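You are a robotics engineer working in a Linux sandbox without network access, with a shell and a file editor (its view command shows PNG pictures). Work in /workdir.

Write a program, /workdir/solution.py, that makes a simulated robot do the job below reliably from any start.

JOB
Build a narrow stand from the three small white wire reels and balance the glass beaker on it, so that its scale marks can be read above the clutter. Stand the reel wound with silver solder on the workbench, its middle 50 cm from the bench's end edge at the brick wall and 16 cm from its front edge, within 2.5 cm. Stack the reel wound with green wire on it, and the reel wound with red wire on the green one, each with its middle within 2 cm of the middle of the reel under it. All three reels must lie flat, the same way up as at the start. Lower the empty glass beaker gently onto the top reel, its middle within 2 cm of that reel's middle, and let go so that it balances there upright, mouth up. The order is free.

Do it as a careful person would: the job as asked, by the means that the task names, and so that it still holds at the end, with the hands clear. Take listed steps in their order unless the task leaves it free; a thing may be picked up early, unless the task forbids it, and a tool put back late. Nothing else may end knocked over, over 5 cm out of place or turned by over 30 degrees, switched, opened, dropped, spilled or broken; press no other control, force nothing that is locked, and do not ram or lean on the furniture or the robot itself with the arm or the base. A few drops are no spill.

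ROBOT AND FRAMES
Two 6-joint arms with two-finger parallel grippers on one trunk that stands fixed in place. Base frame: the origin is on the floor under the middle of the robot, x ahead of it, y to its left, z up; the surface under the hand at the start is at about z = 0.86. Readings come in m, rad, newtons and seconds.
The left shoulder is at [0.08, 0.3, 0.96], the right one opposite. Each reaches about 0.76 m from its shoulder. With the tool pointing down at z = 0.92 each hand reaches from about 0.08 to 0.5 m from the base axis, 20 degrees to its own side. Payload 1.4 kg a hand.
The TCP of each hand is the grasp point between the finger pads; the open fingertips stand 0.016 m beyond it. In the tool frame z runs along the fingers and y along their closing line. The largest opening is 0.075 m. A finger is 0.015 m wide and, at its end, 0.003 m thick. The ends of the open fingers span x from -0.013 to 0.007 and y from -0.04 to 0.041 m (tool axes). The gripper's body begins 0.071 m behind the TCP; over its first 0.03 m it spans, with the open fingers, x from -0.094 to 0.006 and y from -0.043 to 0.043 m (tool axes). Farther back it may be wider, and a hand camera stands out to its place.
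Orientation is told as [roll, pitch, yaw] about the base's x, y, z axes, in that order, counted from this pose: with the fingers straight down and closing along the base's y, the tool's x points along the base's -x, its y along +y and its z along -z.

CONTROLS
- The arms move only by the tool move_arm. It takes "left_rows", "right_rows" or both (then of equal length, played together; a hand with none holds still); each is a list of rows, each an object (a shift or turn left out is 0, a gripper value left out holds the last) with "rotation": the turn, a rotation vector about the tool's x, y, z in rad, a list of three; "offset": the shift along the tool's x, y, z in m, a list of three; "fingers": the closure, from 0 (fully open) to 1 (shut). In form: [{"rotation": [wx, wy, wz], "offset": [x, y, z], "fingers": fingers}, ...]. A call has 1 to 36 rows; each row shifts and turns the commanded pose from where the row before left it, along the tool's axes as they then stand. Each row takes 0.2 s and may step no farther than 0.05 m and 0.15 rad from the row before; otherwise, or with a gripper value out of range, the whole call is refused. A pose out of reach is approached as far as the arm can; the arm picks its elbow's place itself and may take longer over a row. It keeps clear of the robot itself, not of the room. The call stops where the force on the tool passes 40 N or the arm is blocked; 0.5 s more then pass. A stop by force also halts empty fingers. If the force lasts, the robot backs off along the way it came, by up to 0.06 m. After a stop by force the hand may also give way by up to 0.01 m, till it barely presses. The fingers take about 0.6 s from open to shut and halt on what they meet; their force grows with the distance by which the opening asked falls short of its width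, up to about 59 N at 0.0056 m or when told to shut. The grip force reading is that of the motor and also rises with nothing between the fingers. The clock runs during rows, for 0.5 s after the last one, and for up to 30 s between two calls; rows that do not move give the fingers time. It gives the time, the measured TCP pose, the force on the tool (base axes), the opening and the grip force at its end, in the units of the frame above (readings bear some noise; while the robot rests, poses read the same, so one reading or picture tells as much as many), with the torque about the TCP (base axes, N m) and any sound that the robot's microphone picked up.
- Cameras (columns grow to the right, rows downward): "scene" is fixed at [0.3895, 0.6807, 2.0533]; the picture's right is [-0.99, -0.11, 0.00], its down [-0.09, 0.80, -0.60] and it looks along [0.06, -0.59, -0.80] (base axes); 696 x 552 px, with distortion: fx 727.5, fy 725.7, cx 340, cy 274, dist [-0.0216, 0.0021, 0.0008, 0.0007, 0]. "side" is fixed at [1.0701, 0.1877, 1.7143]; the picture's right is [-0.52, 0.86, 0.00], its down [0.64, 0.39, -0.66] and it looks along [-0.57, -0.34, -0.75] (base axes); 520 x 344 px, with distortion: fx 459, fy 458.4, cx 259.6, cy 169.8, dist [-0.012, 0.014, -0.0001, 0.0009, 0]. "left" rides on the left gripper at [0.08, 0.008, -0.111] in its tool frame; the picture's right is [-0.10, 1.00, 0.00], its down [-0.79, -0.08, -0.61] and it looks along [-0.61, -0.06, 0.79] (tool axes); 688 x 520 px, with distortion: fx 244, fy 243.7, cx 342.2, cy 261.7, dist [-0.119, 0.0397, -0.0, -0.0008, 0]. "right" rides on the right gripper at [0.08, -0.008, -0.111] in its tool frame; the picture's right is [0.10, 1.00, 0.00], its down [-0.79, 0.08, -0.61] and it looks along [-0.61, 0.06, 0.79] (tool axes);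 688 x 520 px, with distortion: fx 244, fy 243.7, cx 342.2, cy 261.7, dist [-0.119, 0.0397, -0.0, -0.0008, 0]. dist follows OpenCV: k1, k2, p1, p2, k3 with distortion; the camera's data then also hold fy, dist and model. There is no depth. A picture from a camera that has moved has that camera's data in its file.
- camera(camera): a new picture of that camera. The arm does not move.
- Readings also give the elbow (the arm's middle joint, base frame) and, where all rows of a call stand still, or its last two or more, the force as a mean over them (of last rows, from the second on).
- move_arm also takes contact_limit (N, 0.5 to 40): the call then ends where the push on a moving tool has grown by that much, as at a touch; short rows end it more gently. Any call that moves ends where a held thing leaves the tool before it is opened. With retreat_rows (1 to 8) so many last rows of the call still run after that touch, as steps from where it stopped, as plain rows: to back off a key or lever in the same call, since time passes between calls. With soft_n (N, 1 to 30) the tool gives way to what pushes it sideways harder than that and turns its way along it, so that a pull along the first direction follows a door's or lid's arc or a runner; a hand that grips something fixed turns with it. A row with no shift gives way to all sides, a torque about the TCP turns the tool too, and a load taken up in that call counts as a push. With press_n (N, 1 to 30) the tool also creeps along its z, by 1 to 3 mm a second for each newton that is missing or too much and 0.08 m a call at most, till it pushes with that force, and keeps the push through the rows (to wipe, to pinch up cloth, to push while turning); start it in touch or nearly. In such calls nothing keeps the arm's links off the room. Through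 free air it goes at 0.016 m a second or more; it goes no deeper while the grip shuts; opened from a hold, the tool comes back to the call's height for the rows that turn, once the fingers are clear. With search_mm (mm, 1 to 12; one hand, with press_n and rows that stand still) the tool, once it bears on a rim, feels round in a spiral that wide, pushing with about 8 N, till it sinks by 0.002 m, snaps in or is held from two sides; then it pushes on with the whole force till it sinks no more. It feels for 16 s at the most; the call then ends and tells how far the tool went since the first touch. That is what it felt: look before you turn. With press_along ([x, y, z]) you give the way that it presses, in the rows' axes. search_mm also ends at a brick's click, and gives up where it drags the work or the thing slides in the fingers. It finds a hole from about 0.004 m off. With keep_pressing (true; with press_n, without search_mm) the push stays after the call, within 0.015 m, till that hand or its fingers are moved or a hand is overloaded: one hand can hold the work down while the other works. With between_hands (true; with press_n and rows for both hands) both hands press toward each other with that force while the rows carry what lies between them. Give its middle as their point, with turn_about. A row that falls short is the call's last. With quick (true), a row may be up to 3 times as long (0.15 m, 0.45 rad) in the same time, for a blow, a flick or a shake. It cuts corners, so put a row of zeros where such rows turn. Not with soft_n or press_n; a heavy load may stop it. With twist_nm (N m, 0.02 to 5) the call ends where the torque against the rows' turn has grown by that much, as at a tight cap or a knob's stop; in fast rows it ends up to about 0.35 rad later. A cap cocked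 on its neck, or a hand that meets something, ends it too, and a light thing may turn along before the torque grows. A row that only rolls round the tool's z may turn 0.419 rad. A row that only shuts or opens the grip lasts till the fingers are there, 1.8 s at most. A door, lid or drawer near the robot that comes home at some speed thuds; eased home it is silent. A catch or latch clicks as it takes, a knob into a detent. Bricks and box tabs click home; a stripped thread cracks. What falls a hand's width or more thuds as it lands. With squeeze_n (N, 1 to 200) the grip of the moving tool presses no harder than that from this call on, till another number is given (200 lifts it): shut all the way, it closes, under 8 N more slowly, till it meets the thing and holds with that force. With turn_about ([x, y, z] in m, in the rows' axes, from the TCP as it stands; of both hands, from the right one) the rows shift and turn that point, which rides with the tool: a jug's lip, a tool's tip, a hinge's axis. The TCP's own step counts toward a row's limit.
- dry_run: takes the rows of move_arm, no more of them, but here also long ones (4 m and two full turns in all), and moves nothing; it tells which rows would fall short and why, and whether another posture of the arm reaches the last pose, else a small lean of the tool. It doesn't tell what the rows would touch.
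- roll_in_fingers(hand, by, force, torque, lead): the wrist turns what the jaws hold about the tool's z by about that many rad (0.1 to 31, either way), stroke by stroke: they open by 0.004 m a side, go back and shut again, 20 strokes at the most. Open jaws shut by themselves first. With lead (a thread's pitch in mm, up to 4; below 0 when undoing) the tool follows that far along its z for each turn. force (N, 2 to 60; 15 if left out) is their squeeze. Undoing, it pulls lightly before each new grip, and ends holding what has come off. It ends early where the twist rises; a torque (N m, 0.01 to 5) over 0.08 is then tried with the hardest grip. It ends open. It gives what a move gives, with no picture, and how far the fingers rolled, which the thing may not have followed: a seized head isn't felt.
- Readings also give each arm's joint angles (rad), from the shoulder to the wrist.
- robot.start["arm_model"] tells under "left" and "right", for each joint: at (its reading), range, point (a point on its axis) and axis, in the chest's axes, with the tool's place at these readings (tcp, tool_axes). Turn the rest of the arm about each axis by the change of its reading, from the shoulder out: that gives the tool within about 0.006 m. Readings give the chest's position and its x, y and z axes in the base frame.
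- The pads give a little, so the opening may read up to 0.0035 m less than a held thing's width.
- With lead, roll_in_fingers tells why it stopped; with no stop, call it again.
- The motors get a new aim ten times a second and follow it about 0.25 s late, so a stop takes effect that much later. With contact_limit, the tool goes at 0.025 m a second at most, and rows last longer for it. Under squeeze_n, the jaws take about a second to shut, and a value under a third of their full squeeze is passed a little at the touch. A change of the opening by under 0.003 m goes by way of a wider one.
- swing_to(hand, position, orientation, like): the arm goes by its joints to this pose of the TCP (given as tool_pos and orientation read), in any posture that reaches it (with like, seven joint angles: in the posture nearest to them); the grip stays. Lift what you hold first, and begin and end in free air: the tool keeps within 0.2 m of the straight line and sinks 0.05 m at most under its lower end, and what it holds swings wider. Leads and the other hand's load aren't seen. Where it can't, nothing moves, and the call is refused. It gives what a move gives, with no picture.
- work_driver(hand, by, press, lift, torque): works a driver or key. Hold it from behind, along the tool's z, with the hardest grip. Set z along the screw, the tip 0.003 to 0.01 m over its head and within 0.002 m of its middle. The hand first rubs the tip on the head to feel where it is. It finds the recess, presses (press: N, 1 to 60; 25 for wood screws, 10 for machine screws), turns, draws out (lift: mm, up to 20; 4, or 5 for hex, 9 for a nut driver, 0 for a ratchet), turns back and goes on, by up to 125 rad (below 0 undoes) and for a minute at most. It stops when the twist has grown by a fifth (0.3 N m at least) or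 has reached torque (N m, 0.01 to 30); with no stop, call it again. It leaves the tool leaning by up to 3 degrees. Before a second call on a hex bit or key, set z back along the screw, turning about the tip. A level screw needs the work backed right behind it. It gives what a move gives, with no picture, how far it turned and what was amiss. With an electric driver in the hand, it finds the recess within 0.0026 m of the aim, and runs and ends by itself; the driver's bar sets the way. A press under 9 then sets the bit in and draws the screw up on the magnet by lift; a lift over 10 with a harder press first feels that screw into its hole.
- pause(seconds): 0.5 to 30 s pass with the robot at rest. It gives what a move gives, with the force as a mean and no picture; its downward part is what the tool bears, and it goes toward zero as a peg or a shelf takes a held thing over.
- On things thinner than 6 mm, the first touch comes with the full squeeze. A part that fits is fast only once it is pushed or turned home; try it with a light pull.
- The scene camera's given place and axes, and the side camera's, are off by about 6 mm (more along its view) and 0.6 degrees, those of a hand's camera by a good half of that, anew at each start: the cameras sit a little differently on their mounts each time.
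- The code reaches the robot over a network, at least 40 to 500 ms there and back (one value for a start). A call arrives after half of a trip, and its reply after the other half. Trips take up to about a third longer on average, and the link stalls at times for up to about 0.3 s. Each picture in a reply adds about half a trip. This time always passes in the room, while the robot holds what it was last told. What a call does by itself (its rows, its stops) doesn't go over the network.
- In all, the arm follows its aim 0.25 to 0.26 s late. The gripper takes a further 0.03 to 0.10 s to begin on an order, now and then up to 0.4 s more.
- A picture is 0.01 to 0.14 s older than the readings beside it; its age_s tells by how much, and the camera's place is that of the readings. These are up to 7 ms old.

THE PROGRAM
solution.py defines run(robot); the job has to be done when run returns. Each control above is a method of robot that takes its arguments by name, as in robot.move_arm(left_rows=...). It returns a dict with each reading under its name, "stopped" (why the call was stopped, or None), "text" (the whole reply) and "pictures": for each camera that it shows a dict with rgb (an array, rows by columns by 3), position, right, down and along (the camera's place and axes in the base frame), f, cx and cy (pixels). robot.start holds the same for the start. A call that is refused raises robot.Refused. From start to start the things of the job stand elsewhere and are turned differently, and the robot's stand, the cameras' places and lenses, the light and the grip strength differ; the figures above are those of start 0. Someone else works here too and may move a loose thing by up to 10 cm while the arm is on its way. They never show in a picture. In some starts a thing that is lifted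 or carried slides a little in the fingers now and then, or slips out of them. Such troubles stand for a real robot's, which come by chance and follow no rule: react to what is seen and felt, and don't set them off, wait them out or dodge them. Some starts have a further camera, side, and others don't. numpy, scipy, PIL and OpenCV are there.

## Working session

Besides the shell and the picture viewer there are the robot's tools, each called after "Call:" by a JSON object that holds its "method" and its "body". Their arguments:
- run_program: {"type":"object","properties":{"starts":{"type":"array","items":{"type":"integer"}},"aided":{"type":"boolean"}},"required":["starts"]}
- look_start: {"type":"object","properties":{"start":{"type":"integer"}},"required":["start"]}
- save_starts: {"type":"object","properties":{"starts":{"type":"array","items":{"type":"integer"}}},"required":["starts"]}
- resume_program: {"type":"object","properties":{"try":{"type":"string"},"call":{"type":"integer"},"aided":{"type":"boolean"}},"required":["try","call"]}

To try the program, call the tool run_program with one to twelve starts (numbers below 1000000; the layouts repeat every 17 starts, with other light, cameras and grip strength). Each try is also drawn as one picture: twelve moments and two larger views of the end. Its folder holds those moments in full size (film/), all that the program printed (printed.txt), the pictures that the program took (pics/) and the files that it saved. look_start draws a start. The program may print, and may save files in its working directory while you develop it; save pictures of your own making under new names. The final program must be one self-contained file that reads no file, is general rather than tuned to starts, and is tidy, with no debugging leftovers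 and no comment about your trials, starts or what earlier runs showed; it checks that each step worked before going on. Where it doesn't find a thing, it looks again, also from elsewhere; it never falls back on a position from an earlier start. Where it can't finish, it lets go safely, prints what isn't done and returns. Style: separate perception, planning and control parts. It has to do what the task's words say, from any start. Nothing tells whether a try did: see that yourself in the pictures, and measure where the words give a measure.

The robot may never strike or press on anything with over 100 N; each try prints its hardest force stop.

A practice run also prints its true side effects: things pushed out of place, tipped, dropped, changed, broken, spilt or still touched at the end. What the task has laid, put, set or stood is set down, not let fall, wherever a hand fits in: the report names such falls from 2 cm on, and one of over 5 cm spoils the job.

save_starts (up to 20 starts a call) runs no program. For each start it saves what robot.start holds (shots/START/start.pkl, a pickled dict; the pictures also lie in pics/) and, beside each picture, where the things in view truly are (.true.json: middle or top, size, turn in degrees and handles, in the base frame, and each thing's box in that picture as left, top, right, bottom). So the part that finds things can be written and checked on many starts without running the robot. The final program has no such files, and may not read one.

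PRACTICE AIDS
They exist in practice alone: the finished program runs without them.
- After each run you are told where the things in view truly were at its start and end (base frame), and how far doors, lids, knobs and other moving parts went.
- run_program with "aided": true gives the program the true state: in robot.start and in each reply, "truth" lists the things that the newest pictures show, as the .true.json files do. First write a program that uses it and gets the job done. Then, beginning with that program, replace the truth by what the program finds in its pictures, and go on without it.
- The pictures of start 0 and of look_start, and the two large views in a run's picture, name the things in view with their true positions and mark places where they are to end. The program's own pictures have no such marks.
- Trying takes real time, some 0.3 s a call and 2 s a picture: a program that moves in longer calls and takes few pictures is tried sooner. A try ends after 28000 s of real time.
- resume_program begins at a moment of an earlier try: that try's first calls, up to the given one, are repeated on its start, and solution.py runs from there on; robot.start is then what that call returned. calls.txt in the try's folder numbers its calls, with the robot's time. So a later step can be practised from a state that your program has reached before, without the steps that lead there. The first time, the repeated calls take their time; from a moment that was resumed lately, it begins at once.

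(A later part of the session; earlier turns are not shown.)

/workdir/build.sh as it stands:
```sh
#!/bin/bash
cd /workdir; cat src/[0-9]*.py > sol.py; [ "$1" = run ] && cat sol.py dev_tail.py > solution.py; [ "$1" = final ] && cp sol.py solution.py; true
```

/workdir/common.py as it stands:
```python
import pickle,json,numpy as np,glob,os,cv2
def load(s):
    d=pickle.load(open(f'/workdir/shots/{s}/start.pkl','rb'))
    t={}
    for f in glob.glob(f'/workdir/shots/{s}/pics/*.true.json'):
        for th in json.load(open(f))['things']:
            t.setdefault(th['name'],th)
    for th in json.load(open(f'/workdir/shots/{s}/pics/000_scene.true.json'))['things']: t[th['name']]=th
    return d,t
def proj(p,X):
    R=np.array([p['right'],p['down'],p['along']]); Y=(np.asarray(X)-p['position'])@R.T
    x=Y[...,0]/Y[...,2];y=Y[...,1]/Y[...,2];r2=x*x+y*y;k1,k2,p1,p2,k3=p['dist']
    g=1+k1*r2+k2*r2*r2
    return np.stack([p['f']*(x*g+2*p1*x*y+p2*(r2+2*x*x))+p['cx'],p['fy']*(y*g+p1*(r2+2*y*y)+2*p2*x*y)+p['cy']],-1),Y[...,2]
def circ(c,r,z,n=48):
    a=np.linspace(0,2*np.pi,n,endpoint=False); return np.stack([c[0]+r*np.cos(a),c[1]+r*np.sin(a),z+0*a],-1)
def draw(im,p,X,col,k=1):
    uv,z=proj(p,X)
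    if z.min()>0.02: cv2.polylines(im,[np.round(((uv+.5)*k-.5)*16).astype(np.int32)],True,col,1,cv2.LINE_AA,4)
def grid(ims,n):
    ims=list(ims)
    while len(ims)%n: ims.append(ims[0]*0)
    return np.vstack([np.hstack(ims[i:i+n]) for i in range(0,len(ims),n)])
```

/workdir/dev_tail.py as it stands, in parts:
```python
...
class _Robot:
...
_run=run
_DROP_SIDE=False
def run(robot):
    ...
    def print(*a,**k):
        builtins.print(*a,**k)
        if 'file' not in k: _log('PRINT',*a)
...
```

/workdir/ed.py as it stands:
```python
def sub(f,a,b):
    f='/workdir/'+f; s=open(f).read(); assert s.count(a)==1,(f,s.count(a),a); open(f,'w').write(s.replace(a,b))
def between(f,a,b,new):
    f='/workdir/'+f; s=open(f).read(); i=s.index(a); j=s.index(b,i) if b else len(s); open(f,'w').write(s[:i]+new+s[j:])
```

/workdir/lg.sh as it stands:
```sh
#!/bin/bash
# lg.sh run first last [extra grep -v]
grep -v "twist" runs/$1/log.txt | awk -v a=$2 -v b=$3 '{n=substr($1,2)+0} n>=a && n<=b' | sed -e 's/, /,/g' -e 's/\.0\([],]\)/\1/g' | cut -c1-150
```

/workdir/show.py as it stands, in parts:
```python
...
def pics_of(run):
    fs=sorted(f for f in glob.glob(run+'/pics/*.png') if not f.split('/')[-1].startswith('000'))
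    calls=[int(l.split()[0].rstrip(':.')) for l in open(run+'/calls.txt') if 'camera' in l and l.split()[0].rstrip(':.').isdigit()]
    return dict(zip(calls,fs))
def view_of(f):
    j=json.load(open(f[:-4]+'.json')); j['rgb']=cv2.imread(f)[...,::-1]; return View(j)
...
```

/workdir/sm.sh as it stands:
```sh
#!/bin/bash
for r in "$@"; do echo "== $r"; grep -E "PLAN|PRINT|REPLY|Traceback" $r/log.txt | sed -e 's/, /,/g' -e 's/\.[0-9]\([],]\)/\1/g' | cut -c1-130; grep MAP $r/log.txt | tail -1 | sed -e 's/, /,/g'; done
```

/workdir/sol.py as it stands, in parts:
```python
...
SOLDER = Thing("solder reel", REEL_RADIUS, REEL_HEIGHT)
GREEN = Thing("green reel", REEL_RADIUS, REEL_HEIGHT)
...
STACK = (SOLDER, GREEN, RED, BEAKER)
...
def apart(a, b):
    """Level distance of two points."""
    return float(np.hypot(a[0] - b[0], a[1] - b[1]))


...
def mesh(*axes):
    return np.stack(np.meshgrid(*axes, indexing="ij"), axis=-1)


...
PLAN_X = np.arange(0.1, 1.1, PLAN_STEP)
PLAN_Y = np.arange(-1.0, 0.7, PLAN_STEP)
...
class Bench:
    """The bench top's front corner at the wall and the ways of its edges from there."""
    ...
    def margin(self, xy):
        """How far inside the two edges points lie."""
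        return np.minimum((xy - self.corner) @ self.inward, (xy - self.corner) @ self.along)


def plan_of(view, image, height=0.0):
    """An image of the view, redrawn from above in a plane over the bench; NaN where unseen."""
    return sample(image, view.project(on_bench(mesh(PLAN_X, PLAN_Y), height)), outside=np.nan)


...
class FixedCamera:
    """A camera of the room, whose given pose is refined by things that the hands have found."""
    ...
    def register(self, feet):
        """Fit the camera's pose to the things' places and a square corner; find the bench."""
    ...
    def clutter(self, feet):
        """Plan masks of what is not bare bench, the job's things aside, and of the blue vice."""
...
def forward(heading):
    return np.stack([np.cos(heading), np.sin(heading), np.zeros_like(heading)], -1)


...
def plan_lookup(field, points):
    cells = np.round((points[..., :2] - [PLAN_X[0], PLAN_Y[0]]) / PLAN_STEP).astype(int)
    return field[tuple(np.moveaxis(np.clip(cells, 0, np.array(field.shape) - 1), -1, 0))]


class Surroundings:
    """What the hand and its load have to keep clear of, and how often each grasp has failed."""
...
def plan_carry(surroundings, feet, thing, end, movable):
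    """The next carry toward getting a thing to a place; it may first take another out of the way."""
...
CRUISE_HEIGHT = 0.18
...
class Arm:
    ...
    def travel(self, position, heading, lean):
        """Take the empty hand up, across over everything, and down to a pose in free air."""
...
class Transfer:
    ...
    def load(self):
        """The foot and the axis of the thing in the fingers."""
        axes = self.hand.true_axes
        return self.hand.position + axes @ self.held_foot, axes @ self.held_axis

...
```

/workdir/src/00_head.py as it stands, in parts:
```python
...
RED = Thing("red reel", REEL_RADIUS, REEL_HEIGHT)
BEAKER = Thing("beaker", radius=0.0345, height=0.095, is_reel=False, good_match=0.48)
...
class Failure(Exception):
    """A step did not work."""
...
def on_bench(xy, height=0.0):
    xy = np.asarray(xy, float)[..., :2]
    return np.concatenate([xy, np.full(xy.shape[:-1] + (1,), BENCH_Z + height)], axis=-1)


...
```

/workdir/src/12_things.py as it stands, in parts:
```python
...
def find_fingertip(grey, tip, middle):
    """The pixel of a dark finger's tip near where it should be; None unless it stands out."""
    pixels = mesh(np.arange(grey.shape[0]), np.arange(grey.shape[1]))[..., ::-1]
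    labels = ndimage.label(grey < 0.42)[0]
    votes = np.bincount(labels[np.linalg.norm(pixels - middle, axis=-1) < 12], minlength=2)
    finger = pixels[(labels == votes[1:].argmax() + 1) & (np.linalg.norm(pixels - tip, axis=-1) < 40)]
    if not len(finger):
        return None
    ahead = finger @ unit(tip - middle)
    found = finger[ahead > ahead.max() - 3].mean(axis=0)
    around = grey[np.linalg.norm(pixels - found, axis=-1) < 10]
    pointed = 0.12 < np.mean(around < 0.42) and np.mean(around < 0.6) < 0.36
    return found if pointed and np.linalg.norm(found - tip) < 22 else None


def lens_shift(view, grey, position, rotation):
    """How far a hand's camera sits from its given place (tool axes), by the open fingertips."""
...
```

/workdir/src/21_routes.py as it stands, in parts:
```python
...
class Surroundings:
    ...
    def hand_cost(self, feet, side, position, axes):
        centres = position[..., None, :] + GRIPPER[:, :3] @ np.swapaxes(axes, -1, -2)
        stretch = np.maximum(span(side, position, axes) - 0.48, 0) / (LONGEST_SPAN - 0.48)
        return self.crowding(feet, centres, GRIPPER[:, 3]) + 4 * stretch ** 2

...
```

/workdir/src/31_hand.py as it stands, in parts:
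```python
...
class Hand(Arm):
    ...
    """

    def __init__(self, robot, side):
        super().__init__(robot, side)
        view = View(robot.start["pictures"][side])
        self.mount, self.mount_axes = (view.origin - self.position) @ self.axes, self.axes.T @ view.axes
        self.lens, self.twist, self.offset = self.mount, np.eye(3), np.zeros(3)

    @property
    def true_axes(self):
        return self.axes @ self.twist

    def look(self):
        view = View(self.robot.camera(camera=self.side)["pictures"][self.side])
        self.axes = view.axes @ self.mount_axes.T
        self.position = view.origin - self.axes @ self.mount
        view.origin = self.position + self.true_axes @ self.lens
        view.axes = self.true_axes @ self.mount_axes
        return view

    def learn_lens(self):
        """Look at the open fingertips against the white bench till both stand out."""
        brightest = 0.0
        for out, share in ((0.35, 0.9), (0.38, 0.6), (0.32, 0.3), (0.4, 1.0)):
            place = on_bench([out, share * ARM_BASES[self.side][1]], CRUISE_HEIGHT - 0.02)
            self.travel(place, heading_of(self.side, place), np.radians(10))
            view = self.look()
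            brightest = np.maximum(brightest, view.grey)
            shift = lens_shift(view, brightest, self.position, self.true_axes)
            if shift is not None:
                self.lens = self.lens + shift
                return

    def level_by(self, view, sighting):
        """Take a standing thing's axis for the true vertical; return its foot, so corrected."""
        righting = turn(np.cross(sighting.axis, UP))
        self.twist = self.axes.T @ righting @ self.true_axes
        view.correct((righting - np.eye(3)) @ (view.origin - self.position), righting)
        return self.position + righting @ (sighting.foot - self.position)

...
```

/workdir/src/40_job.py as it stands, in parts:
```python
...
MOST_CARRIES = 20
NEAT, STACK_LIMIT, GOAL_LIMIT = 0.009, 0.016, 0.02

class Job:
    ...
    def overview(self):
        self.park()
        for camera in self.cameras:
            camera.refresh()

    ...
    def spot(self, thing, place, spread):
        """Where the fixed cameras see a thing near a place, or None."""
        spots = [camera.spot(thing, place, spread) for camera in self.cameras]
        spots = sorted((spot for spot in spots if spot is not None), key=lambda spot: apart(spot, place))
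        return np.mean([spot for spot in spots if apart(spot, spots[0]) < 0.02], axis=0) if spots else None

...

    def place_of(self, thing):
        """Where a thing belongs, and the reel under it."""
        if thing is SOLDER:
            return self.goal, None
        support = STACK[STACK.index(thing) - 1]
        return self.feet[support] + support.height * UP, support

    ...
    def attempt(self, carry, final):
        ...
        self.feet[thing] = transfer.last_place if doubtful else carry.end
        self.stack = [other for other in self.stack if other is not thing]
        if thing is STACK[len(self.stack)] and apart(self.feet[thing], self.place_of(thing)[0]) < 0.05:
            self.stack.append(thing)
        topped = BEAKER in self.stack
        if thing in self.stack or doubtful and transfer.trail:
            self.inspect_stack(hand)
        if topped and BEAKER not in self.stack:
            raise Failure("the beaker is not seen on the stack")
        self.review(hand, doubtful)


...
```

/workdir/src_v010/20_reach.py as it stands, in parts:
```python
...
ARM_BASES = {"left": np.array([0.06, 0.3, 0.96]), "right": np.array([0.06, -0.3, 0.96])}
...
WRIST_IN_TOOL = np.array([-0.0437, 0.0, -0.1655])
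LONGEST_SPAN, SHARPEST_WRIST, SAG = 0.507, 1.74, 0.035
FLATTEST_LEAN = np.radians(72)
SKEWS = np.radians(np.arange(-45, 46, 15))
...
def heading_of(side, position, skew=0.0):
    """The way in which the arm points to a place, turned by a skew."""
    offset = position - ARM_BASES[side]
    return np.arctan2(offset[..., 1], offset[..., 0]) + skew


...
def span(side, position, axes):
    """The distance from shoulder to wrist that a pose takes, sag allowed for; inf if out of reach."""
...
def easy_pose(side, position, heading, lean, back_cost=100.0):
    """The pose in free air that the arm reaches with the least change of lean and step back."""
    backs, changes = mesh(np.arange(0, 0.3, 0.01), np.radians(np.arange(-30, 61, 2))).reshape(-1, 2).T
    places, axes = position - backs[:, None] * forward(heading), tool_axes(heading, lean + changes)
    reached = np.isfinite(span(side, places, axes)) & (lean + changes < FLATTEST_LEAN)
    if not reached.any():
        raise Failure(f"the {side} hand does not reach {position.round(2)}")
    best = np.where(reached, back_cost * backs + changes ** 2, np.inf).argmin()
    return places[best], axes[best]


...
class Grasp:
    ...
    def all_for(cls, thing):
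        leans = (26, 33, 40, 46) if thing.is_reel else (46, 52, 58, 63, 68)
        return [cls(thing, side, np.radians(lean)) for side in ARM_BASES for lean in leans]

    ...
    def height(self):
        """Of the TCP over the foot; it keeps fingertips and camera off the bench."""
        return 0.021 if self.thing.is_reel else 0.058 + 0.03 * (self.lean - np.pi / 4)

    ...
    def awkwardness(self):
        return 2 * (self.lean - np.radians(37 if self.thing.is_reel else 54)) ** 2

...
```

```bash
cd /workdir; export OMP_NUM_THREADS=1 OPENBLAS_NUM_THREADS=1; python - <<'E'
from ed import *
sub('src/12_things.py','np.mean(around < 0.6) < 0.36','np.mean(around < 0.6) < 0.41')
between('src/31_hand.py','        brightest = 0.0','    def level_by','''        greys = []
        for out, share in ((0.35, 0.9), (0.38, 0.6), (0.42, 0.3), (0.4, 1.0), (0.32, 0.5)):
            place = on_bench([out, share * ARM_BASES[self.side][1]], CRUISE_HEIGHT - 0.02)
            self.travel(place, heading_of(self.side, place), np.radians(10))
            view = self.look()
            greys.append(view.grey)
            shift = lens_shift(view, np.max(greys, axis=0), self.position, self.true_axes)
            if shift is not None and len(greys) > 1:
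                self.lens = self.lens + shift
                return

''')
f='src/20_reach.py'
sub(f,'LONGEST_SPAN, SHARPEST_WRIST, SAG = 0.507, 1.74, 0.035','EASY_SPAN, LONGEST_SPAN, SHARPEST_WRIST, SAG = 0.507, 0.516, 1.74, 0.035')
sub(f,'reached = np.isfinite(span(side, places, axes)) &','reached = (span(side, places, axes) < EASY_SPAN) &')
sub(f,'FLATTEST_LEAN = np.radians(72)','FLATTEST_LEAN = np.radians(75)')
sub(f,'(26, 33, 40, 46) if thing.is_reel else (46, 52, 58, 63, 68)','(26, 33, 40, 46, 51, 55) if thing.is_reel else (46, 52, 58, 63, 68, 74)')
sub(f,'''    @property
    def height(self):''','''    @property
    def overlean(self):
        """By how much the tool lies flatter than is comfortable, to reach farther."""
        return max(self.lean - np.radians(46 if self.thing.is_reel else 68), 0)

    @property
    def height(self):''')
sub(f,'''        return 0.021 if self.thing.is_reel else 0.058 + 0.03 * (self.lean - np.pi / 4)''','''        usual = 0.021 if self.thing.is_reel else 0.058 + 0.03 * (self.lean - np.pi / 4)
        return usual + 0.055 * self.overlean''')
sub(f,'else 54)) ** 2','else 54)) ** 2 + 8 * self.overlean')
f='src/21_routes.py'
sub(f,'(LONGEST_SPAN - 0.48)','(EASY_SPAN - 0.48)')
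sub(f,'4 * stretch ** 2','3 * stretch ** 2 + stretch ** 8')
f='src/40_job.py'
sub(f,'NEAT, STACK_LIMIT, GOAL_LIMIT = 0.009,','NEAT, STACK_LIMIT, GOAL_LIMIT = 0.01,')
sub(f,'''            raise Failure("the beaker is not seen on the stack")
''','''            self.confirm_beaker()
''')
sub(f,'''    def place_of(self''','''    def confirm_beaker(self):
        """Let the fixed cameras tell whether the beaker stands on the top reel."""
        self.overview()
        if RED not in self.stack or self.spot(BEAKER, self.place_of(BEAKER)[0], 0.02) is None:
            raise Failure("the beaker is not seen on the stack")
        self.stack.append(BEAKER)

    def place_of(self''')
E
./build.sh run; cat t_plan.py
```

```text
import sys,time
from common import *
from sol import *
N={'solder reel':SOLDER,'green wire reel':GREEN,'red wire reel':RED,'lab beaker':BEAKER}
ims=[]
for s in eval(sys.argv[1]):
    d,t=load(s)
    w=t['workbench right end']; g=np.array(w.get('top',w.get('centre')))[:2]+[-.03,.17]
    bench=Bench(g-[.16,.5],np.array([1.,0]),np.array([0,1.]))
    P=mesh(PLAN_X,PLAN_Y)-(g-[.55,-.1]); X,Y=P[...,0],P[...,1]
    taken=((X>.655)&(Y>-.395)&(Y<-.225))|((X>.675)&(Y>-.19)&(Y<-.1))|(X>.76)
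    vice=(X>.27)&(X<.47)&(Y>-.55)&(Y<-.39)
    sur=Surroundings(bench,taken,vice)
    feet={N[n]:on_bench(t[n]['centre']) for n in N}
    im=np.full((300,480,3),255,np.uint8)
    px=lambda p:(int((0.42-p[1])*500),int((0.85-p[0])*500))
    for th,f in feet.items(): cv2.circle(im,px(f),int(th.radius*500),(0,0,0),1)
    cv2.line(im,px([bench.corner[0],1]),px([bench.corner[0],-1]),(0,0,0))
    out=[];t0=time.time()
    for k,th in enumerate(STACK):
        end=on_bench(g,.028*k)
        for i in range(4):
            c=plan_carry(sur,feet,th,end,STACK[k+1:])
            if c is None: out.append(f'{th.name[:3]} NONE'); feet[th]=end; break
            out.append(f"{c.grasp.thing.name[:3]} {c.grasp.side[0]}{np.degrees(c.grasp.lean):.0f} {np.degrees(c.way[0].skew):.0f}>{np.degrees(c.way[-1].skew):.0f} {c.cost:.1f}"+("" if c.end is end else str(c.end[:2].round(2))))
            col=[(120,120,120),(0,160,0),(0,0,220),(220,100,0)][k]
            cv2.polylines(im,[np.array([px(p.place) for p in c.way])],False,col,1)
            cv2.circle(im,px(c.end),int(th.radius*500),col,1)
            feet[c.grasp.thing]=c.end
            if c.end is end: break
    cv2.putText(im,str(s),(5,20),0,.6,(0,0,0)); ims.append(im[:,40:440])
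    print(s,' | '.join(out),f'{time.time()-t0:.1f}s')
cv2.imwrite('pics/plan.png',grid(ims,4))
```

```bash
cd /workdir; export OMP_NUM_THREADS=1 OPENBLAS_NUM_THREADS=1; cat > t_stress.py <<'E'
import sys,time
from common import *
from sol import *
N={'solder reel':SOLDER,'green wire reel':GREEN,'red wire reel':RED,'lab beaker':BEAKER}
def one(seed):
    s=seed%17; rs=np.random.RandomState(seed); d,t=load(s)
    w=t['workbench right end']; g=np.array(w.get('top',w.get('centre')))[:2]+[-.03,.17]
    bench=Bench(g-[.16,.5],np.array([1.,0]),np.array([0,1.]))
    P=mesh(PLAN_X,PLAN_Y)-(g-[.55,-.1]); X,Y=P[...,0],P[...,1]
    taken=((X>.655)&(Y>-.395)&(Y<-.225))|((X>.675)&(Y>-.19)&(Y<-.1))|(X>.76)
    vice=(X>.27)&(X<.47)&(Y>-.55)&(Y<-.39)
    sur=Surroundings(bench,taken|vice,vice)
    feet={N[n]:on_bench(t[n]['centre']) for n in N}; out=[]; when=rs.randint(4); n=0; worst=0; t0=time.time()
    for k,th in enumerate(STACK):
        end=on_bench(g,.028*k)
        for i in range(6):
            c=plan_carry(sur,feet,th,end,STACK[k+1:]); m=c.grasp.thing; n+=1
            if n-1==when:
                for _ in range(200):
                    p=feet[m]+forward(rs.uniform(0,7))*rs.uniform(.05,.1)
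                    if plan_lookup(sur.to_clutter,p)>m.radius+.005 and bench.margin(p[:2])>.04 and all(apart(p,f)>m.radius+o.radius+.01 for o,f in feet.items() if o is not m): break
                feet[m]=p; out.append(f'MOVE {m.name[:3]} {p[:2].round(2)} near {min(apart(p,f) for o,f in feet.items() if o is not m):.3f}'); continue
            worst=max(worst,c.cost)
            out.append(f"{m.name[:3]} {c.grasp.side[0]}{np.degrees(c.grasp.lean):.0f} {c.cost:.1f}"+("" if c.end is end else str(c.end[:2].round(2))))
            if np.isinf(c.cost): return seed,s,worst,n,out
            feet[m]=c.end
            if c.end is end: break
    return seed,s,worst,n,out
if __name__=='__main__':
    from multiprocessing import Pool
    with Pool(2) as p: R=p.map(one,eval(sys.argv[1]),1)
    for r in R:
        if r[2]>3 or r[3]>7: print(r[0],r[1],' | '.join(r[4]))
    print(np.bincount([r[3]-1 for r in R]))
E
time timeout 570 python t_stress.py "range(68)"
```

```text
1 1 sol r40 0.2 | MOVE gre [ 0.6  -0.18] near 0.097 | gre r40 0.9 | red l51 3.2 | bea r52 0.6
18 1 sol r40 0.2 | gre r40 0.9 | MOVE red [0.59 0.2 ] near 0.167 | red l51 3.1 | bea r52 0.6
35 1 sol r40 0.2 | MOVE gre [ 0.45 -0.24] near 0.177 | gre r40 1.5 | red l51 3.2 | bea r52 0.6
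52 1 sol r40 0.2 | MOVE gre [ 0.58 -0.27] near 0.174 | gre r40 0.9 | red l51 3.2 | bea r52 0.6
[ 0  0  0  0 59  9]
real	3m44.215s
user	7m9.126s
sys	0m1.611s
```

```bash
cd /workdir; export OMP_NUM_THREADS=1 OPENBLAS_NUM_THREADS=1; sed -i 's/+ 8 \* self.overlean/+ 25 * self.overlean/' src/20_reach.py; ./build.sh run; python t_plan.py "[1,8,11,13,14,9,15,10]"; sed -i 's/^_DROP_SIDE=False/_DROP_SIDE=True/' dev_tail.py; ./build.sh run
```

```text
1 sol r40 0>0 0.2 | gre r40 0>0 0.9 | bea l58 0>15 0.2[0.66 0.06] | red l40 0>0 0.2[0.51 0.03] | red r40 0>0 0.9 | bea l63 0>0 0.7 15.5s
8 sol r40 0>0 0.6 | gre r40 0>0 0.9 | red r46 0>0 1.0 | bea l68 0>0 1.1 4.1s
11 sol r33 0>0 0.2 | gre r40 0>0 0.8 | red r46 0>0 1.0 | bea l63 0>0 0.8 3.9s
13 sol r33 0>0 0.2 | gre r40 0>0 1.1 | red r40 0>0 0.9 | bea l58 0>0 0.7 4.1s
14 sol r33 0>0 0.2 | gre r40 0>0 0.9 | red r46 0>0 1.2 | bea r52 0>0 0.6 3.4s
9 sol r33 0>0 0.2 | gre r40 0>0 1.1 | red r40 0>0 1.0 | bea r58 0>0 0.7 3.7s
15 sol r46 0>0 0.3 | gre r46 0>0 0.9 | red l40 0>0 0.2[0.53 0.05] | red r46 0>0 1.0 | bea l68 0>0 0.9 6.4s
10 sol r46 -30>0 0.6 | gre r46 -15>0 1.0 | red r46 0>0 2.4 | bea l68 0>0 1.1 4.5s
```

Call:
{"method": "run_program", "body": {"starts": [8,9,11,13,14,23], "aided": true}}

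```text
start 8: the program ran to its end; ended at 305 s after 273 calls; force stops 0; side effects: none; picture: runs/012_start8/film.png
truly, at the start (base frame, m): solder reel middle [0.653, -0.293, 0.874], turned 30.0 degrees; workbench right end top [0.63, -0.27, 0.86], turned -90.0 degrees; green wire reel middle [0.545, -0.269, 0.874], turned 1.0 degrees; red wire reel middle [0.547, 0.084, 0.874], turned -172.0 degrees; lab beaker middle [0.588, 0.208, 0.907], turned 8.0 degrees; vice jaw middle [0.395, -0.47, 0.93], slid to 0.0 (shut 0.0, open 0.08); vice screw bar middle [0.32, -0.47, 0.906], turned to 0.0 degrees (shut 0.0, open 200.0); parts scale tare button middle [0.729, -0.365, 0.879], slid to -0.0 (shut 0.0, open 0.002); control cable middle [0.767, 0.373, 0.863]; hook up button middle [0.742, 0.5, 0.903], slid to -0.0 (shut 0.0, open 0.003); cell tester middle [0.765, -0.145, 0.871], turned -90.0 degrees; test button middle [0.785, -0.172, 0.884], slid to -0.0 (shut 0.0, open 0.003); connector box middle [0.802, 0.291, 0.88], turned -85.0 degrees; parts scale middle [0.815, -0.31, 0.869], turned -90.0 degrees; speed dial middle [0.777, 0.475, 0.907], turned to -0.0 degrees (shut -60.0, open 60.0); swing right button middle [0.742, 0.544, 0.903], slid to -0.0 (shut 0.0, open 0.003)
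truly, at the end (base frame, m): solder reel middle [0.595, -0.103, 0.874], turned 50.0 degrees; workbench right end top [0.63, -0.27, 0.86], turned -90.0 degrees; green wire reel middle [0.601, -0.101, 0.902], turned 35.0 degrees; red wire reel middle [0.6, -0.102, 0.93], turned 171.0 degrees; lab beaker middle [0.599, -0.1, 0.991], turned -25.0 degrees; vice screw bar middle [0.32, -0.47, 0.906], turned to 0.0 degrees (shut 0.0, open 200.0); vice jaw middle [0.395, -0.47, 0.93], slid to 0.0 (shut 0.0, open 0.08)
truly, parts that move: vice jaw slides from 0 (shut) to 80 (open) mm: 0 at the start, 0 to 0 on the way, 0 at the end; vice screw bar turns from 0 (shut) to 200 (open) degrees: 0 at the start, 0 to 0 on the way, 0 at the end; parts scale tare button slides from 0 (shut) to 2 (open) mm: -0 at the start, -0 to -0 on the way, -0 at the end; hook up button slides from 0 (shut) to 3 (open) mm: -0 at the start, -0 to -0 on the way, -0 at the end; test button slides from 0 (shut) to 3 (open) mm: -0 at the start, -0 to -0 on the way, -0 at the end; speed dial turns from -60 (shut) to 60 (open) degrees: -0 at the start, -0 to -0 on the way, -0 at the end; swing right button slides from 0 (shut) to 3 (open) mm: -0 at the start, -0 to -0 on the way, -0 at the end; hoist line slides from -44 (shut) to 69 (open) mm: 0 at the start, 0 to 0 on the way, 0 at the end
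Done: the three reels are stacked and the beaker stands on them.
calls 273 time 304.5 cpu 43

start 9: the program ran to its end; ended at 287 s after 241 calls; force stops 0; side effects: none; picture: runs/012_start9/film.png
truly, at the start (base frame, m): solder reel middle [0.581, -0.308, 0.874], turned 9.0 degrees; workbench right end top [0.58, -0.32, 0.86], turned -90.0 degrees; green wire reel middle [0.471, -0.314, 0.874], turned 149.0 degrees; red wire reel middle [0.492, 0.018, 0.874], turned -99.0 degrees; lab beaker middle [0.597, 0.074, 0.907], turned -142.0 degrees; vice jaw middle [0.345, -0.52, 0.93], slid to 0.0 (shut 0.0, open 0.08); vice screw bar middle [0.27, -0.52, 0.906], turned to 0.0 degrees (shut 0.0, open 200.0); parts scale tare button middle [0.679, -0.415, 0.879], slid to -0.0 (shut 0.0, open 0.002); hook down button middle [0.692, 0.42, 0.903], slid to -0.0 (shut 0.0, open 0.003); control cable middle [0.717, 0.323, 0.863]; hook up button middle [0.692, 0.45, 0.903], slid to -0.0 (shut 0.0, open 0.003); cell tester middle [0.715, -0.195, 0.871], turned -90.0 degrees; test button middle [0.735, -0.222, 0.884], slid to -0.0 (shut 0.0, open 0.003); swing right button middle [0.692, 0.494, 0.903], slid to -0.0 (shut 0.0, open 0.003); speed dial middle [0.727, 0.425, 0.907], turned to -0.0 degrees (shut -60.0, open 60.0); crane controller middle [0.708, 0.472, 0.88], turned -90.0 degrees
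truly, at the end (base frame, m): solder reel middle [0.554, -0.15, 0.874], turned 26.0 degrees; workbench right end top [0.58, -0.32, 0.86], turned -90.0 degrees; green wire reel middle [0.555, -0.152, 0.902], turned 167.0 degrees; red wire reel middle [0.558, -0.153, 0.93], turned -119.0 degrees; lab beaker middle [0.563, -0.151, 0.991], turned -172.0 degrees; vice jaw middle [0.345, -0.52, 0.93], slid to 0.0 (shut 0.0, open 0.08); vice screw bar middle [0.27, -0.52, 0.906], turned to 0.0 degrees (shut 0.0, open 200.0); parts scale tare button middle [0.679, -0.415, 0.879], slid to -0.0 (shut 0.0, open 0.002)
truly, parts that move: vice jaw slides from 0 (shut) to 80 (open) mm: 0 at the start, 0 to 0 on the way, 0 at the end; vice screw bar turns from 0 (shut) to 200 (open) degrees: 0 at the start, 0 to 0 on the way, 0 at the end; parts scale tare button slides from 0 (shut) to 2 (open) mm: -0 at the start, -0 to -0 on the way, -0 at the end; hook down button slides from 0 (shut) to 3 (open) mm: -0 at the start, -0 to -0 on the way, -0 at the end; hook up button slides from 0 (shut) to 3 (open) mm: -0 at the start, -0 to -0 on the way, -0 at the end; test button slides from 0 (shut) to 3 (open) mm: -0 at the start, -0 to -0 on the way, -0 at the end; swing right button slides from 0 (shut) to 3 (open) mm: -0 at the start, -0 to -0 on the way, -0 at the end; speed dial turns from -60 (shut) to 60 (open) degrees: -0 at the start, -0 to -0 on the way, -0 at the end
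Done: the three reels are stacked and the beaker stands on them.
calls 241 time 286.3 cpu 40

start 11: the program ran to its end; ended at 341 s after 272 calls; force stops 0; side effects: none; picture: runs/012_start11/film.png
truly, at the start (base frame, m): solder reel middle [0.602, -0.229, 0.874], turned -8.0 degrees; workbench right end top [0.58, -0.27, 0.86], turned -90.0 degrees; green wire reel middle [0.486, -0.23, 0.874], turned -92.0 degrees; red wire reel middle [0.486, 0.125, 0.874], turned 139.0 degrees; lab beaker middle [0.607, 0.155, 0.907], turned -108.0 degrees; vice jaw middle [0.345, -0.47, 0.93], slid to 0.0 (shut 0.0, open 0.08); vice screw bar middle [0.27, -0.47, 0.906], turned to 0.0 degrees (shut 0.0, open 200.0); parts scale tare button middle [0.679, -0.365, 0.879], slid to -0.0 (shut 0.0, open 0.002); control cable middle [0.717, 0.373, 0.863]; hook down button middle [0.692, 0.47, 0.903], slid to -0.0 (shut 0.0, open 0.003); cell tester middle [0.715, -0.145, 0.871], turned -90.0 degrees; connector box middle [0.752, 0.291, 0.88], turned -85.0 degrees; hook up button middle [0.692, 0.5, 0.903], slid to -0.0 (shut 0.0, open 0.003); test button middle [0.735, -0.172, 0.884], slid to -0.0 (shut 0.0, open 0.003); parts scale middle [0.765, -0.31, 0.869], turned -90.0 degrees; speed dial middle [0.727, 0.475, 0.907], turned to -0.0 degrees (shut -60.0, open 60.0)
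truly, at the end (base frame, m): solder reel middle [0.553, -0.103, 0.874], turned 22.0 degrees; workbench right end top [0.58, -0.27, 0.86], turned -90.0 degrees; green wire reel middle [0.553, -0.101, 0.902], turned -78.0 degrees; red wire reel middle [0.556, -0.102, 0.93], turned 134.0 degrees; lab beaker middle [0.559, -0.102, 0.991], turned -128.0 degrees; vice jaw middle [0.345, -0.47, 0.93], slid to 0.0 (shut 0.0, open 0.08); vice screw bar middle [0.27, -0.47, 0.906], turned to 0.0 degrees (shut 0.0, open 200.0); parts scale tare button middle [0.679, -0.365, 0.879], slid to -0.0 (shut 0.0, open 0.002)
truly, parts that move: vice jaw slides from 0 (shut) to 80 (open) mm: 0 at the start, 0 to 0 on the way, 0 at the end; vice screw bar turns from 0 (shut) to 200 (open) degrees: 0 at the start, 0 to 0 on the way, 0 at the end; parts scale tare button slides from 0 (shut) to 2 (open) mm: -0 at the start, -0 to -0 on the way, -0 at the end; hook down button slides from 0 (shut) to 3 (open) mm: -0 at the start, -0 to -0 on the way, -0 at the end; hook up button slides from 0 (shut) to 3 (open) mm: -0 at the start, -0 to -0 on the way, -0 at the end; test button slides from 0 (shut) to 3 (open) mm: -0 at the start, -0 to -0 on the way, -0 at the end; speed dial turns from -60 (shut) to 60 (open) degrees: -0 at the start, -0 to -0 on the way, -0 at the end; hoist line slides from -44 (shut) to 69 (open) mm: 0 at the start, 0 to 0 on the way, 0 at the end
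Looking again: the solder reel is no longer where it was.
Looking again: the solder reel slid in the fingers.
Done: the three reels are stacked and the beaker stands on them.
calls 272 time 340.9 cpu 47

start 13: the program ran to its end; ended at 307 s after 232 calls; force stops 0; side effects: none; picture: runs/012_start13/film.png
truly, at the start (base frame, m): solder reel middle [0.546, -0.272, 0.874], turned -135.0 degrees; workbench right end top [0.53, -0.27, 0.86], turned -90.0 degrees; green wire reel middle [0.423, -0.263, 0.874], turned -51.0 degrees; red wire reel middle [0.453, 0.067, 0.874], turned -95.0 degrees; lab beaker middle [0.499, 0.16, 0.907], turned -155.0 degrees; vice jaw middle [0.295, -0.47, 0.93], slid to 0.0 (shut 0.0, open 0.08); vice screw bar middle [0.22, -0.47, 0.906], turned to 0.0 degrees (shut 0.0, open 200.0); control cable middle [0.667, 0.373, 0.863]; hook down button middle [0.642, 0.47, 0.903], slid to -0.0 (shut 0.0, open 0.003); connector box middle [0.702, 0.291, 0.88], turned -85.0 degrees; hook up button middle [0.642, 0.5, 0.903], slid to -0.0 (shut 0.0, open 0.003); solder coil middle [0.723, 0.295, 0.917], turned -118.0 degrees; parts scale tare button middle [0.629, -0.365, 0.879], slid to -0.0 (shut 0.0, open 0.002); crane hook middle [0.723, 0.295, 0.937], turned to -0.0 degrees (shut -100.0, open 100.0); speed dial middle [0.677, 0.475, 0.907], turned to -0.0 degrees (shut -60.0, open 60.0); hoist line middle [0.723, 0.295, 0.963], slid to 0.0 (shut -0.044, open 0.069)
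truly, at the end (base frame, m): solder reel middle [0.508, -0.098, 0.874], turned -115.0 degrees; workbench right end top [0.53, -0.27, 0.86], turned -90.0 degrees; green wire reel middle [0.508, -0.095, 0.902], turned -34.0 degrees; red wire reel middle [0.511, -0.097, 0.93], turned -115.0 degrees; lab beaker middle [0.516, -0.098, 0.991], turned -179.0 degrees; vice jaw middle [0.295, -0.47, 0.93], slid to 0.0 (shut 0.0, open 0.08); vice screw bar middle [0.22, -0.47, 0.906], turned to 0.0 degrees (shut 0.0, open 200.0); parts scale tare button middle [0.629, -0.365, 0.879], slid to -0.0 (shut 0.0, open 0.002); hook down button middle [0.642, 0.47, 0.903], slid to -0.0 (shut 0.0, open 0.003); control cable middle [0.667, 0.373, 0.863]; hook up button middle [0.642, 0.5, 0.903], slid to -0.0 (shut 0.0, open 0.003); connector box middle [0.702, 0.291, 0.88], turned -85.0 degrees; speed dial middle [0.677, 0.475, 0.907], turned to -0.0 degrees (shut -60.0, open 60.0); test button middle [0.685, -0.172, 0.884], slid to -0.0 (shut 0.0, open 0.003); cell tester middle [0.665, -0.145, 0.871], turned -90.0 degrees; swing right button middle [0.642, 0.544, 0.903], slid to -0.0 (shut 0.0, open 0.003)
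truly, parts that move: vice jaw slides from 0 (shut) to 80 (open) mm: 0 at the start, 0 to 0 on the way, 0 at the end; vice screw bar turns from 0 (shut) to 200 (open) degrees: 0 at the start, 0 to 0 on the way, 0 at the end; hook down button slides from 0 (shut) to 3 (open) mm: -0 at the start, -0 to -0 on the way, -0 at the end; hook up button slides from 0 (shut) to 3 (open) mm: -0 at the start, -0 to -0 on the way, -0 at the end; parts scale tare button slides from 0 (shut) to 2 (open) mm: -0 at the start, -0 to -0 on the way, -0 at the end; crane hook turns from -100 (shut) to 100 (open) degrees: -0 at the start, -0 to -0 on the way, -0 at the end; speed dial turns from -60 (shut) to 60 (open) degrees: -0 at the start, -0 to -0 on the way, -0 at the end; hoist line slides from -44 (shut) to 69 (open) mm: 0 at the start, 0 to 0 on the way, 0 at the end
Done: the three reels are stacked and the beaker stands on them.
calls 232 time 306.2 cpu 37

start 14: the program ran to its end; ended at 249 s after 212 calls; force stops 0; side effects: none; picture: runs/012_start14/film.png
truly, at the start (base frame, m): solder reel middle [0.588, -0.281, 0.874], turned 171.0 degrees; workbench right end top [0.58, -0.32, 0.86], turned -90.0 degrees; green wire reel middle [0.487, -0.291, 0.874], turned -167.0 degrees; red wire reel middle [0.471, 0.039, 0.874], turned -34.0 degrees; lab beaker middle [0.585, 0.015, 0.907], turned -177.0 degrees; vice jaw middle [0.345, -0.52, 0.93], slid to 0.0 (shut 0.0, open 0.08); vice screw bar middle [0.27, -0.52, 0.906], turned to 0.0 degrees (shut 0.0, open 200.0); parts scale tare button middle [0.679, -0.415, 0.879], slid to -0.0 (shut 0.0, open 0.002); hook down button middle [0.692, 0.42, 0.903], slid to -0.0 (shut 0.0, open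 0.003); control cable middle [0.717, 0.323, 0.863]; hook up button middle [0.692, 0.45, 0.903], slid to -0.0 (shut 0.0, open 0.003); cell tester middle [0.715, -0.195, 0.871], turned -90.0 degrees; test button middle [0.735, -0.222, 0.884], slid to -0.0 (shut 0.0, open 0.003); swing right button middle [0.692, 0.494, 0.903], slid to -0.0 (shut 0.0, open 0.003); speed dial middle [0.727, 0.425, 0.907], turned to -0.0 degrees (shut -60.0, open 60.0); crane controller middle [0.708, 0.472, 0.88], turned -90.0 degrees
truly, at the end (base frame, m): solder reel middle [0.552, -0.156, 0.874], turned -174.0 degrees; workbench right end top [0.58, -0.32, 0.86], turned -90.0 degrees; green wire reel middle [0.554, -0.154, 0.902], turned -153.0 degrees; red wire reel middle [0.556, -0.155, 0.93], turned -59.0 degrees; lab beaker middle [0.566, -0.155, 0.991], turned 170.0 degrees; vice jaw middle [0.345, -0.52, 0.93], slid to 0.0 (shut 0.0, open 0.08); vice screw bar middle [0.27, -0.52, 0.906], turned to 0.0 degrees (shut 0.0, open 200.0); parts scale tare button middle [0.679, -0.415, 0.879], slid to -0.0 (shut 0.0, open 0.002); hook down button middle [0.692, 0.42, 0.903], slid to -0.0 (shut 0.0, open 0.003); hook up button middle [0.692, 0.45, 0.903], slid to -0.0 (shut 0.0, open 0.003)
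truly, parts that move: vice jaw slides from 0 (shut) to 80 (open) mm: 0 at the start, 0 to 0 on the way, 0 at the end; vice screw bar turns from 0 (shut) to 200 (open) degrees: 0 at the start, 0 to 0 on the way, 0 at the end; parts scale tare button slides from 0 (shut) to 2 (open) mm: -0 at the start, -0 to -0 on the way, -0 at the end; hook down button slides from 0 (shut) to 3 (open) mm: -0 at the start, -0 to -0 on the way, -0 at the end; hook up button slides from 0 (shut) to 3 (open) mm: -0 at the start, -0 to -0 on the way, -0 at the end; test button slides from 0 (shut) to 3 (open) mm: -0 at the start, -0 to -0 on the way, -0 at the end; swing right button slides from 0 (shut) to 3 (open) mm: -0 at the start, -0 to -0 on the way, -0 at the end; speed dial turns from -60 (shut) to 60 (open) degrees: -0 at the start, -0 to -0 on the way, -0 at the end
Done: the three reels are stacked and the beaker stands on them.
calls 212 time 248.5 cpu 35

start 23: the program ran to its end; ended at 524 s after 363 calls; force stops 1, the hardest at 43 N; side effects: none; picture: runs/012_start23/film.png
truly, at the start (base frame, m): solder reel middle [0.638, -0.201, 0.874], turned -11.0 degrees; workbench right end top [0.63, -0.22, 0.86], turned -90.0 degrees; green wire reel middle [0.548, -0.217, 0.874], turned -44.0 degrees; red wire reel middle [0.548, 0.112, 0.874], turned -172.0 degrees; lab beaker middle [0.598, 0.256, 0.907], turned -145.0 degrees; vice jaw middle [0.395, -0.42, 0.93], slid to 0.0 (shut 0.0, open 0.08); vice screw bar middle [0.32, -0.42, 0.906], turned to 0.0 degrees (shut 0.0, open 200.0); parts scale tare button middle [0.729, -0.315, 0.879], slid to -0.0 (shut 0.0, open 0.002); control cable middle [0.767, 0.423, 0.863]; cell tester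 middle [0.765, -0.095, 0.871], turned -90.0 degrees; connector box middle [0.802, 0.341, 0.88], turned -85.0 degrees; hook down button middle [0.742, 0.52, 0.903], slid to -0.0 (shut 0.0, open 0.003); test button middle [0.785, -0.122, 0.884], slid to -0.0 (shut 0.0, open 0.003); copper wire coil middle [0.753, 0.082, 0.862], turned 90.0 degrees; brass wire coil middle [0.73, 0.044, 0.862], turned 130.0 degrees; hook up button middle [0.742, 0.55, 0.903], slid to -0.0 (shut 0.0, open 0.003)
truly, at the end (base frame, m): solder reel middle [0.597, -0.046, 0.874], turned 32.0 degrees; workbench right end top [0.63, -0.22, 0.86], turned -90.0 degrees; green wire reel middle [0.601, -0.045, 0.902], turned -22.0 degrees; red wire reel middle [0.6, -0.045, 0.93], turned 173.0 degrees; lab beaker middle [0.6, -0.046, 0.991], turned -174.0 degrees; vice screw bar middle [0.32, -0.42, 0.906], turned to 0.0 degrees (shut 0.0, open 200.0); vice jaw middle [0.395, -0.42, 0.93], slid to 0.0 (shut 0.0, open 0.08)
truly, parts that move: vice jaw slides from 0 (shut) to 80 (open) mm: 0 at the start, 0 to 0 on the way, 0 at the end; vice screw bar turns from 0 (shut) to 200 (open) degrees: 0 at the start, 0 to 0 on the way, 0 at the end; parts scale tare button slides from 0 (shut) to 2 (open) mm: -0 at the start, -0 to -0 on the way, -0 at the end; hook down button slides from 0 (shut) to 3 (open) mm: -0 at the start, -0 to -0 on the way, -0 at the end; test button slides from 0 (shut) to 3 (open) mm: -0 at the start, -0 to -0 on the way, -0 at the end; hook up button slides from 0 (shut) to 3 (open) mm: -0 at the start, -0 to -0 on the way, -0 at the end; hoist line slides from -44 (shut) to 69 (open) mm: 0 at the start, 0 to 0 on the way, 0 at the end; crane hook turns from -100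 (shut) to 100 (open) degrees: -0 at the start, -0 to -0 on the way, -0 at the end
Looking again: the green reel is no longer where it was.
Looking again: the right arm was stopped (stopped in row 2 (right hand): the force on the tool passed its limit at 43 N (the readings are from after the stop); the commanded pose is now the measured one).
Done: the three reels are stacked and the beaker stands on them.
calls 363 time 523.5 cpu 87
```

```bash
cd /workdir; ./sm.sh runs/012_start23; n=$(grep REPLY runs/012_start23/log.txt | head -1 | sed 's/^\[\([0-9]*\).*/\1/'); ./lg.sh 012_start23 $((n-16)) $((n+14)) | cut -c1-125; grep -h GOAL runs/01[12]*/log.txt | cut -d' ' -f4-
```

```text
== runs/012_start23
[25 46] PLAN solder reel right 46.0 [-30,0] [645,-205,860] [606,-52,860] 0.42
[73 112] PLAN solder reel right 46.0 [0,0] [605,-63,860] [606,-52,860] 0.07
[110 161] PLAN green reel right 46.0 [-15,0] [555,-221,860] [605,-51,888] 0.99
[122 181] PRINT Looking again: the green reel is no longer where it was.
[127 190] PLAN green reel right 46.0 [-15,0] [511,-301,860] [605,-51,888] 5.43
[144 227] REPLY stopped in row 2 (right hand): the force on the tool passed its limit at 43 N (the readings are from after the sto
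[148 233] PRINT Looking again: the right arm was stopped (stopped in row 2 (right hand): the force on the tool passed its limit at
[153 241] PLAN green reel right 40.0 [0,0] [511,-301,860] [605,-51,888] 5.60
[203 320] PLAN red reel right 46.0 [0,0] [554,108,860] [608,-49,916] 1.90
[250 383] PLAN beaker left 68.0 [0,0] [603,253,860] [606,-50,944] 0.86
[313 464] PLAN beaker right 58.0 [0,0] [623,-60,944] [608,-53,944] 0.50
[363 524] PRINT Done: the three reels are stacked and the beaker stands on them.
[363 524] MAP 4 [('bea',[4.9,-5.4]),('red',[6.6,-5.2]),('gre',[5.6,-5.7]),('sol',[5.3,-5.4])] off [[-6.8,4.5,11.7],[-19.8,20.1,19.2]] miss [4.2,4.4,0.5,2.1] true [[4.0,1.0],[-1.0,0.0],[0.0,-1.0]]
[128 208]   mv r 7 [532.1,-86.4,1042.2] lead [0.2,2.5,-3.7] [-0.5,0.7,0.8] F [-5.5,-2.7,-3] w 75.0
[129 208]    fit sol m0.69 d [-1.6,11,2.8] ax [1,0.5] err [4.8,9.4,10.6] z 0.0 tilt 0 
[130 211]   mv r 8 [429.5,-273.6,1030.7] lead [-0.1,-0.3,2.9] [0.1,-0.2,-0.5] F [3.7,0.8,1.1] w 75.0
[131 211]    fit gre m0.85 d [3,1.5,1.8] ax [-0.8,-0.3] err [9.3,0.2,9.5] z 0.0 tilt 0 
[131 211] >close_in
[132 214]   mv r 4 [484.2,-291.2,981.4] lead [-1.6,0.4,-4.4] [-0,0.9,0.1] F [3.4,0.9,2.8] w 75.0
[133 214]    fit gre m0.92 d [-2.8,-1.3,3.1] ax [-0.2,0.2] err [4.1,-1.9,11.5] z 0.0 tilt 0 
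[134 216]   mv r 3 [503.3,-296.6,928.1] lead [-0.8,-0.4,-4.7] [0.1,0.8,0.4] F [-2,0.3,0.9] w 75.0
[135 216]    fit gre m0.95 d [-0.2,-0.3,0.8] ax [0.1,0.1] err [3.5,-1.7,12.2] z 0.0 tilt 0 
[136 218]   mv r 2 [509.1,-297.4,902.9] lead [-1.2,-1.4,-14.8] [0.2,0.8,0.4] F [-2.5,2.2,7.7] w 74.9
[137 220]   mv r 1 [508.6,-297.7,902] lead [-1.3,-2.3,-23.7] [0.3,1.4,0.5] F [-5.7,2.8,12.6] w 74.9
[138 221]   mv r 1 [508.4,-297.6,900.9] lead [-1.2,-3.2,-31.4] [0.5,2.2,0.5] F [-9.2,5.2,17.4] w 74.8
[139 222]   mv r 1 [508.8,-297.9,900.1] lead [-1.4,-3.9,-38.3] [0.7,3,0.5] F [-15,4.1,18.9] w 74.8
[140 223]   mv r 1 [508.8,-297.8,899] lead [-1.7,-4.7,-44.1] [1.1,3.1,0.4] F [-17.8,4.4,20.8] w 74.8
[141 224]   mv r 1 [508.9,-298,898.2] lead [-2.1,-5.3,-49.1] [1.4,3.2,0.4] F [-15.9,6.6,25.6] w 74.8
[142 224]    fit gre m0.94 d [0.8,-0.9,-4.8] ax [0.2,-0.2] err [4.3,-2.5,7.4] z 0.0 tilt 0 
[143 226]   mv r 1 [508.7,-298.6,893.4] lead [-1.6,-6.1,-54.4] [1.9,2.9,0.1] F [-18.5,7.7,29.3] w 74.7
[144 227] REPLY stopped in row 2 (right hand): the force on the tool passed its limit at 43 N (the readings are from after th
[144 227] >put_back
[144 227] >withdraw
[145 229]   mv r 3 [506.5,-297.8,902.4] lead [-0.2,-0.3,-0.2] [-0,0,-0] F [-1,3.4,6.9] w 74.9
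[146 230]   mv r 2 [499.8,-297.5,919.8] lead [1.7,0.7,17.4] [-0.2,-1,-0.2] F [0.3,1.3,-2.5] w 75.0
[147 232]   mv r 1 [503.2,-296.9,937.7] lead [0.1,1,17.1] [-0.5,-0.8,-0.5] F [0.1,0.5,-2.3] w 75.0
[148 233]   mv r 3 [479.9,-293,989] lead [-2.3,3.9,15.5] [-0.2,-0.8,-0.5] F [0.7,0.3,-1.3] w 75.0
[148 233] PRINT Looking again: the right arm was stopped (stopped in row 2 (right hand): the force on the tool passed its lim
[148 233] >review
[148 233] >overview
[149 235]   mv r 3 [480.2,-292.9,1049.4] lead [-2.6,3.8,16.1] [-0.2,-0.5,-0.5] F [0,-0.5,-1.7] w 75.0
[150 237]   mv r 6 [300.4,-300.3,1057.6] lead [-3,4.1,8.5] [-0.6,0.8,0.1] F [1.2,0.3,1.5] w 75.0
[151 237] >search green reel
[152 241]   mv r 5 [422,-298.4,1037.4] lead [1.5,4.2,8.8] [-0.7,-0.3,-0.3] F [-2.1,-1.1,-1.6] w 75.0
[153 241]    fit gre m0.83 d [1.3,-1.6,-0.3] ax [-0.2,0.8] err [7.7,-3.1,7.5] z 0.0 tilt 0 
[153 241]    fit gre m0.83 d [3.9,10.5,-0.4] ax [-0.2,0.8] err [7.9,-3.1,7.3] z 0.0 tilt 0 
[153 241]    fit gre m0.83 d [3.7,-15.3,-0.1] ax [-0.3,0.8] err [7.7,-3.1,7.6] z 0.0 tilt 0 
[153 241]    fit gre m0.35 d [12.1,15.5,-14.6] ax [-1.8,-0.7] err [19.3,-11.1,-6.9] z 0.0 tilt 0 
[153 241] MAP 1 [('bea',[5.3,-2.9]),('red',[6.6,-3.5]),('gre',[6.6,-4.3]),('sol',[6.6,-4.5])] off [[1.6,-8.7,3.8],[0.4,3.6,7.
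[153 241] PLAN green reel right 40.0 [0,0] [511.6,-301.3,860] [605.6,-51.5,888] 5.60
[153 241] >inspect_stack
[154 260]   mv r 8 [531.9,-82,1044.5] lead [-1.9,3.1,1.4] [-0.9,0.9,0.3] F [1.8,1.2,2.4] w 75.0
[155 260]    fit sol m0.71 d [-3,11.4,5.3] ax [0.7,-0.4] err [4,10.5,12.4] z 0.0 tilt 0 
[156 263]   mv r 7 [428,-298.1,1026.5] lead [-2.9,3.7,11.6] [-0.5,-0.4,-0] F [2.8,0.3,1.7] w 75.0
[157 263]    fit gre m0.84 d [1.6,-3.3,1.2] ax [-0.5,1] err [8.7,-4,8.3] z 0.0 tilt 0 
[157 263] >close_in
[158 266]   mv r 4 [478.6,-295.2,974.7] lead [0.6,0.2,10.3] [-0.9,-0.1,-0.2] F [-4.2,-0.4,-0.9] w 75.0
[555.4, -96.0, 860.0] [[554.6, -92.6], [556.2, -99.4]] true [ 0.55 -0.1 ]
[556.8, -152.7, 860.0] [[558.0, -147.2], [555.6, -158.1]] true [ 0.55 -0.15]
[604.0, -102.7, 860.0] [[600.1, -102.5], [608.0, -103.0]] true [ 0.6 -0.1]
[552.8, -147.8, 860.0] [[552.8, -145.4], [552.8, -150.1]] true [ 0.55 -0.15]
[558.2, -95.3, 860.0] [[562.4, -92.8], [554.0, -97.8]] true [ 0.55 -0.1 ]
[605.3, -50.1, 860.0] [[604.9, -49.8], [605.7, -50.4]] true [ 0.6  -0.05]
[554.0, -95.5, 860.0] [[554.0, -95.5]] true [ 0.55 -0.1 ]
[510.4, -98.0, 860.0] [[510.4, -98.0]] true [ 0.5 -0.1]
[557.0, -156.3, 860.0] [[557.0, -156.3]] true [ 0.55 -0.15]
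[606.2, -52.9, 860.0] [[606.2, -52.9]] true [ 0.6  -0.05]
[605.7, -101.9, 860.0] [[605.7, -101.9]] true [ 0.6 -0.1]
[557.8, -151.1, 860.0] [[557.8, -151.1]] true [ 0.55 -0.15]
```

```bash
cd /workdir; export OMP_NUM_THREADS=1; python - <<'E'
from show import *
run='runs/012_start23'; P=pics_of(run); print({n:P[n].split('/')[-1] for n in P if 20<n<27 or 124<n<170}); print(os.listdir(run+'/film'))
sc=[n for n in P if 'scene' in P[n]]
class R: pass
c=FixedCamera(R(),'scene'); c.view=view_of(P[sc[1]])
feet={SOLDER:on_bench([.638,-.201]),GREEN:on_bench([.548,-.217]),RED:on_bench([.548,.112]),BEAKER:on_bench([.598,.256])}
c.register(feet); tk,vi=c.clutter(feet)
pl=np.nan_to_num(plan_of(c.view,c.view.rgb))[...,::-1].astype(np.uint8); 
for m,col in ((tk,(0,255,255)),(vi,(255,0,255))): pl[m&~ndimage.binary_erosion(m)]=col
pl=np.ascontiguousarray(pl); cv2.circle(pl,(int((-.297+1)/.002),int((.505-.1)/.002)),13,(0,255,0))
pl=cv2.resize(pl[50:310,200:460][::-1,::-1],(520,520))
a=cv2.imread(P[[n for n in sc if n>140][0]]); 
cv2.imwrite('pics/show.png',np.hstack([cv2.resize(a[20:280,200:460],(520,520)),pl,cv2.imread(P[153])]))
E
```

```text
{21: '025_left.png', 23: '028_left.png', 25: '030_scene.png', 125: '149_scene.png', 127: '151_right.png', 129: '154_right.png', 131: '156_right.png', 133: '158_right.png', 135: '160_right.png', 142: '168_right.png', 151: '178_scene.png', 153: '180_right.png', 155: '183_right.png', 157: '185_right.png', 159: '187_right.png', 162: '190_right.png', 164: '192_right.png', 166: '194_right.png', 169: '198_right.png'}
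['10_516s.png', '06_180s.png', '03_87s.png', '07_260s.png', '02_64s.png', '05_150s.png', '00_0s.png', '04_112s.png', '11_524s.png', '08_320s.png', '01_25s.png', '09_383s.png']
```

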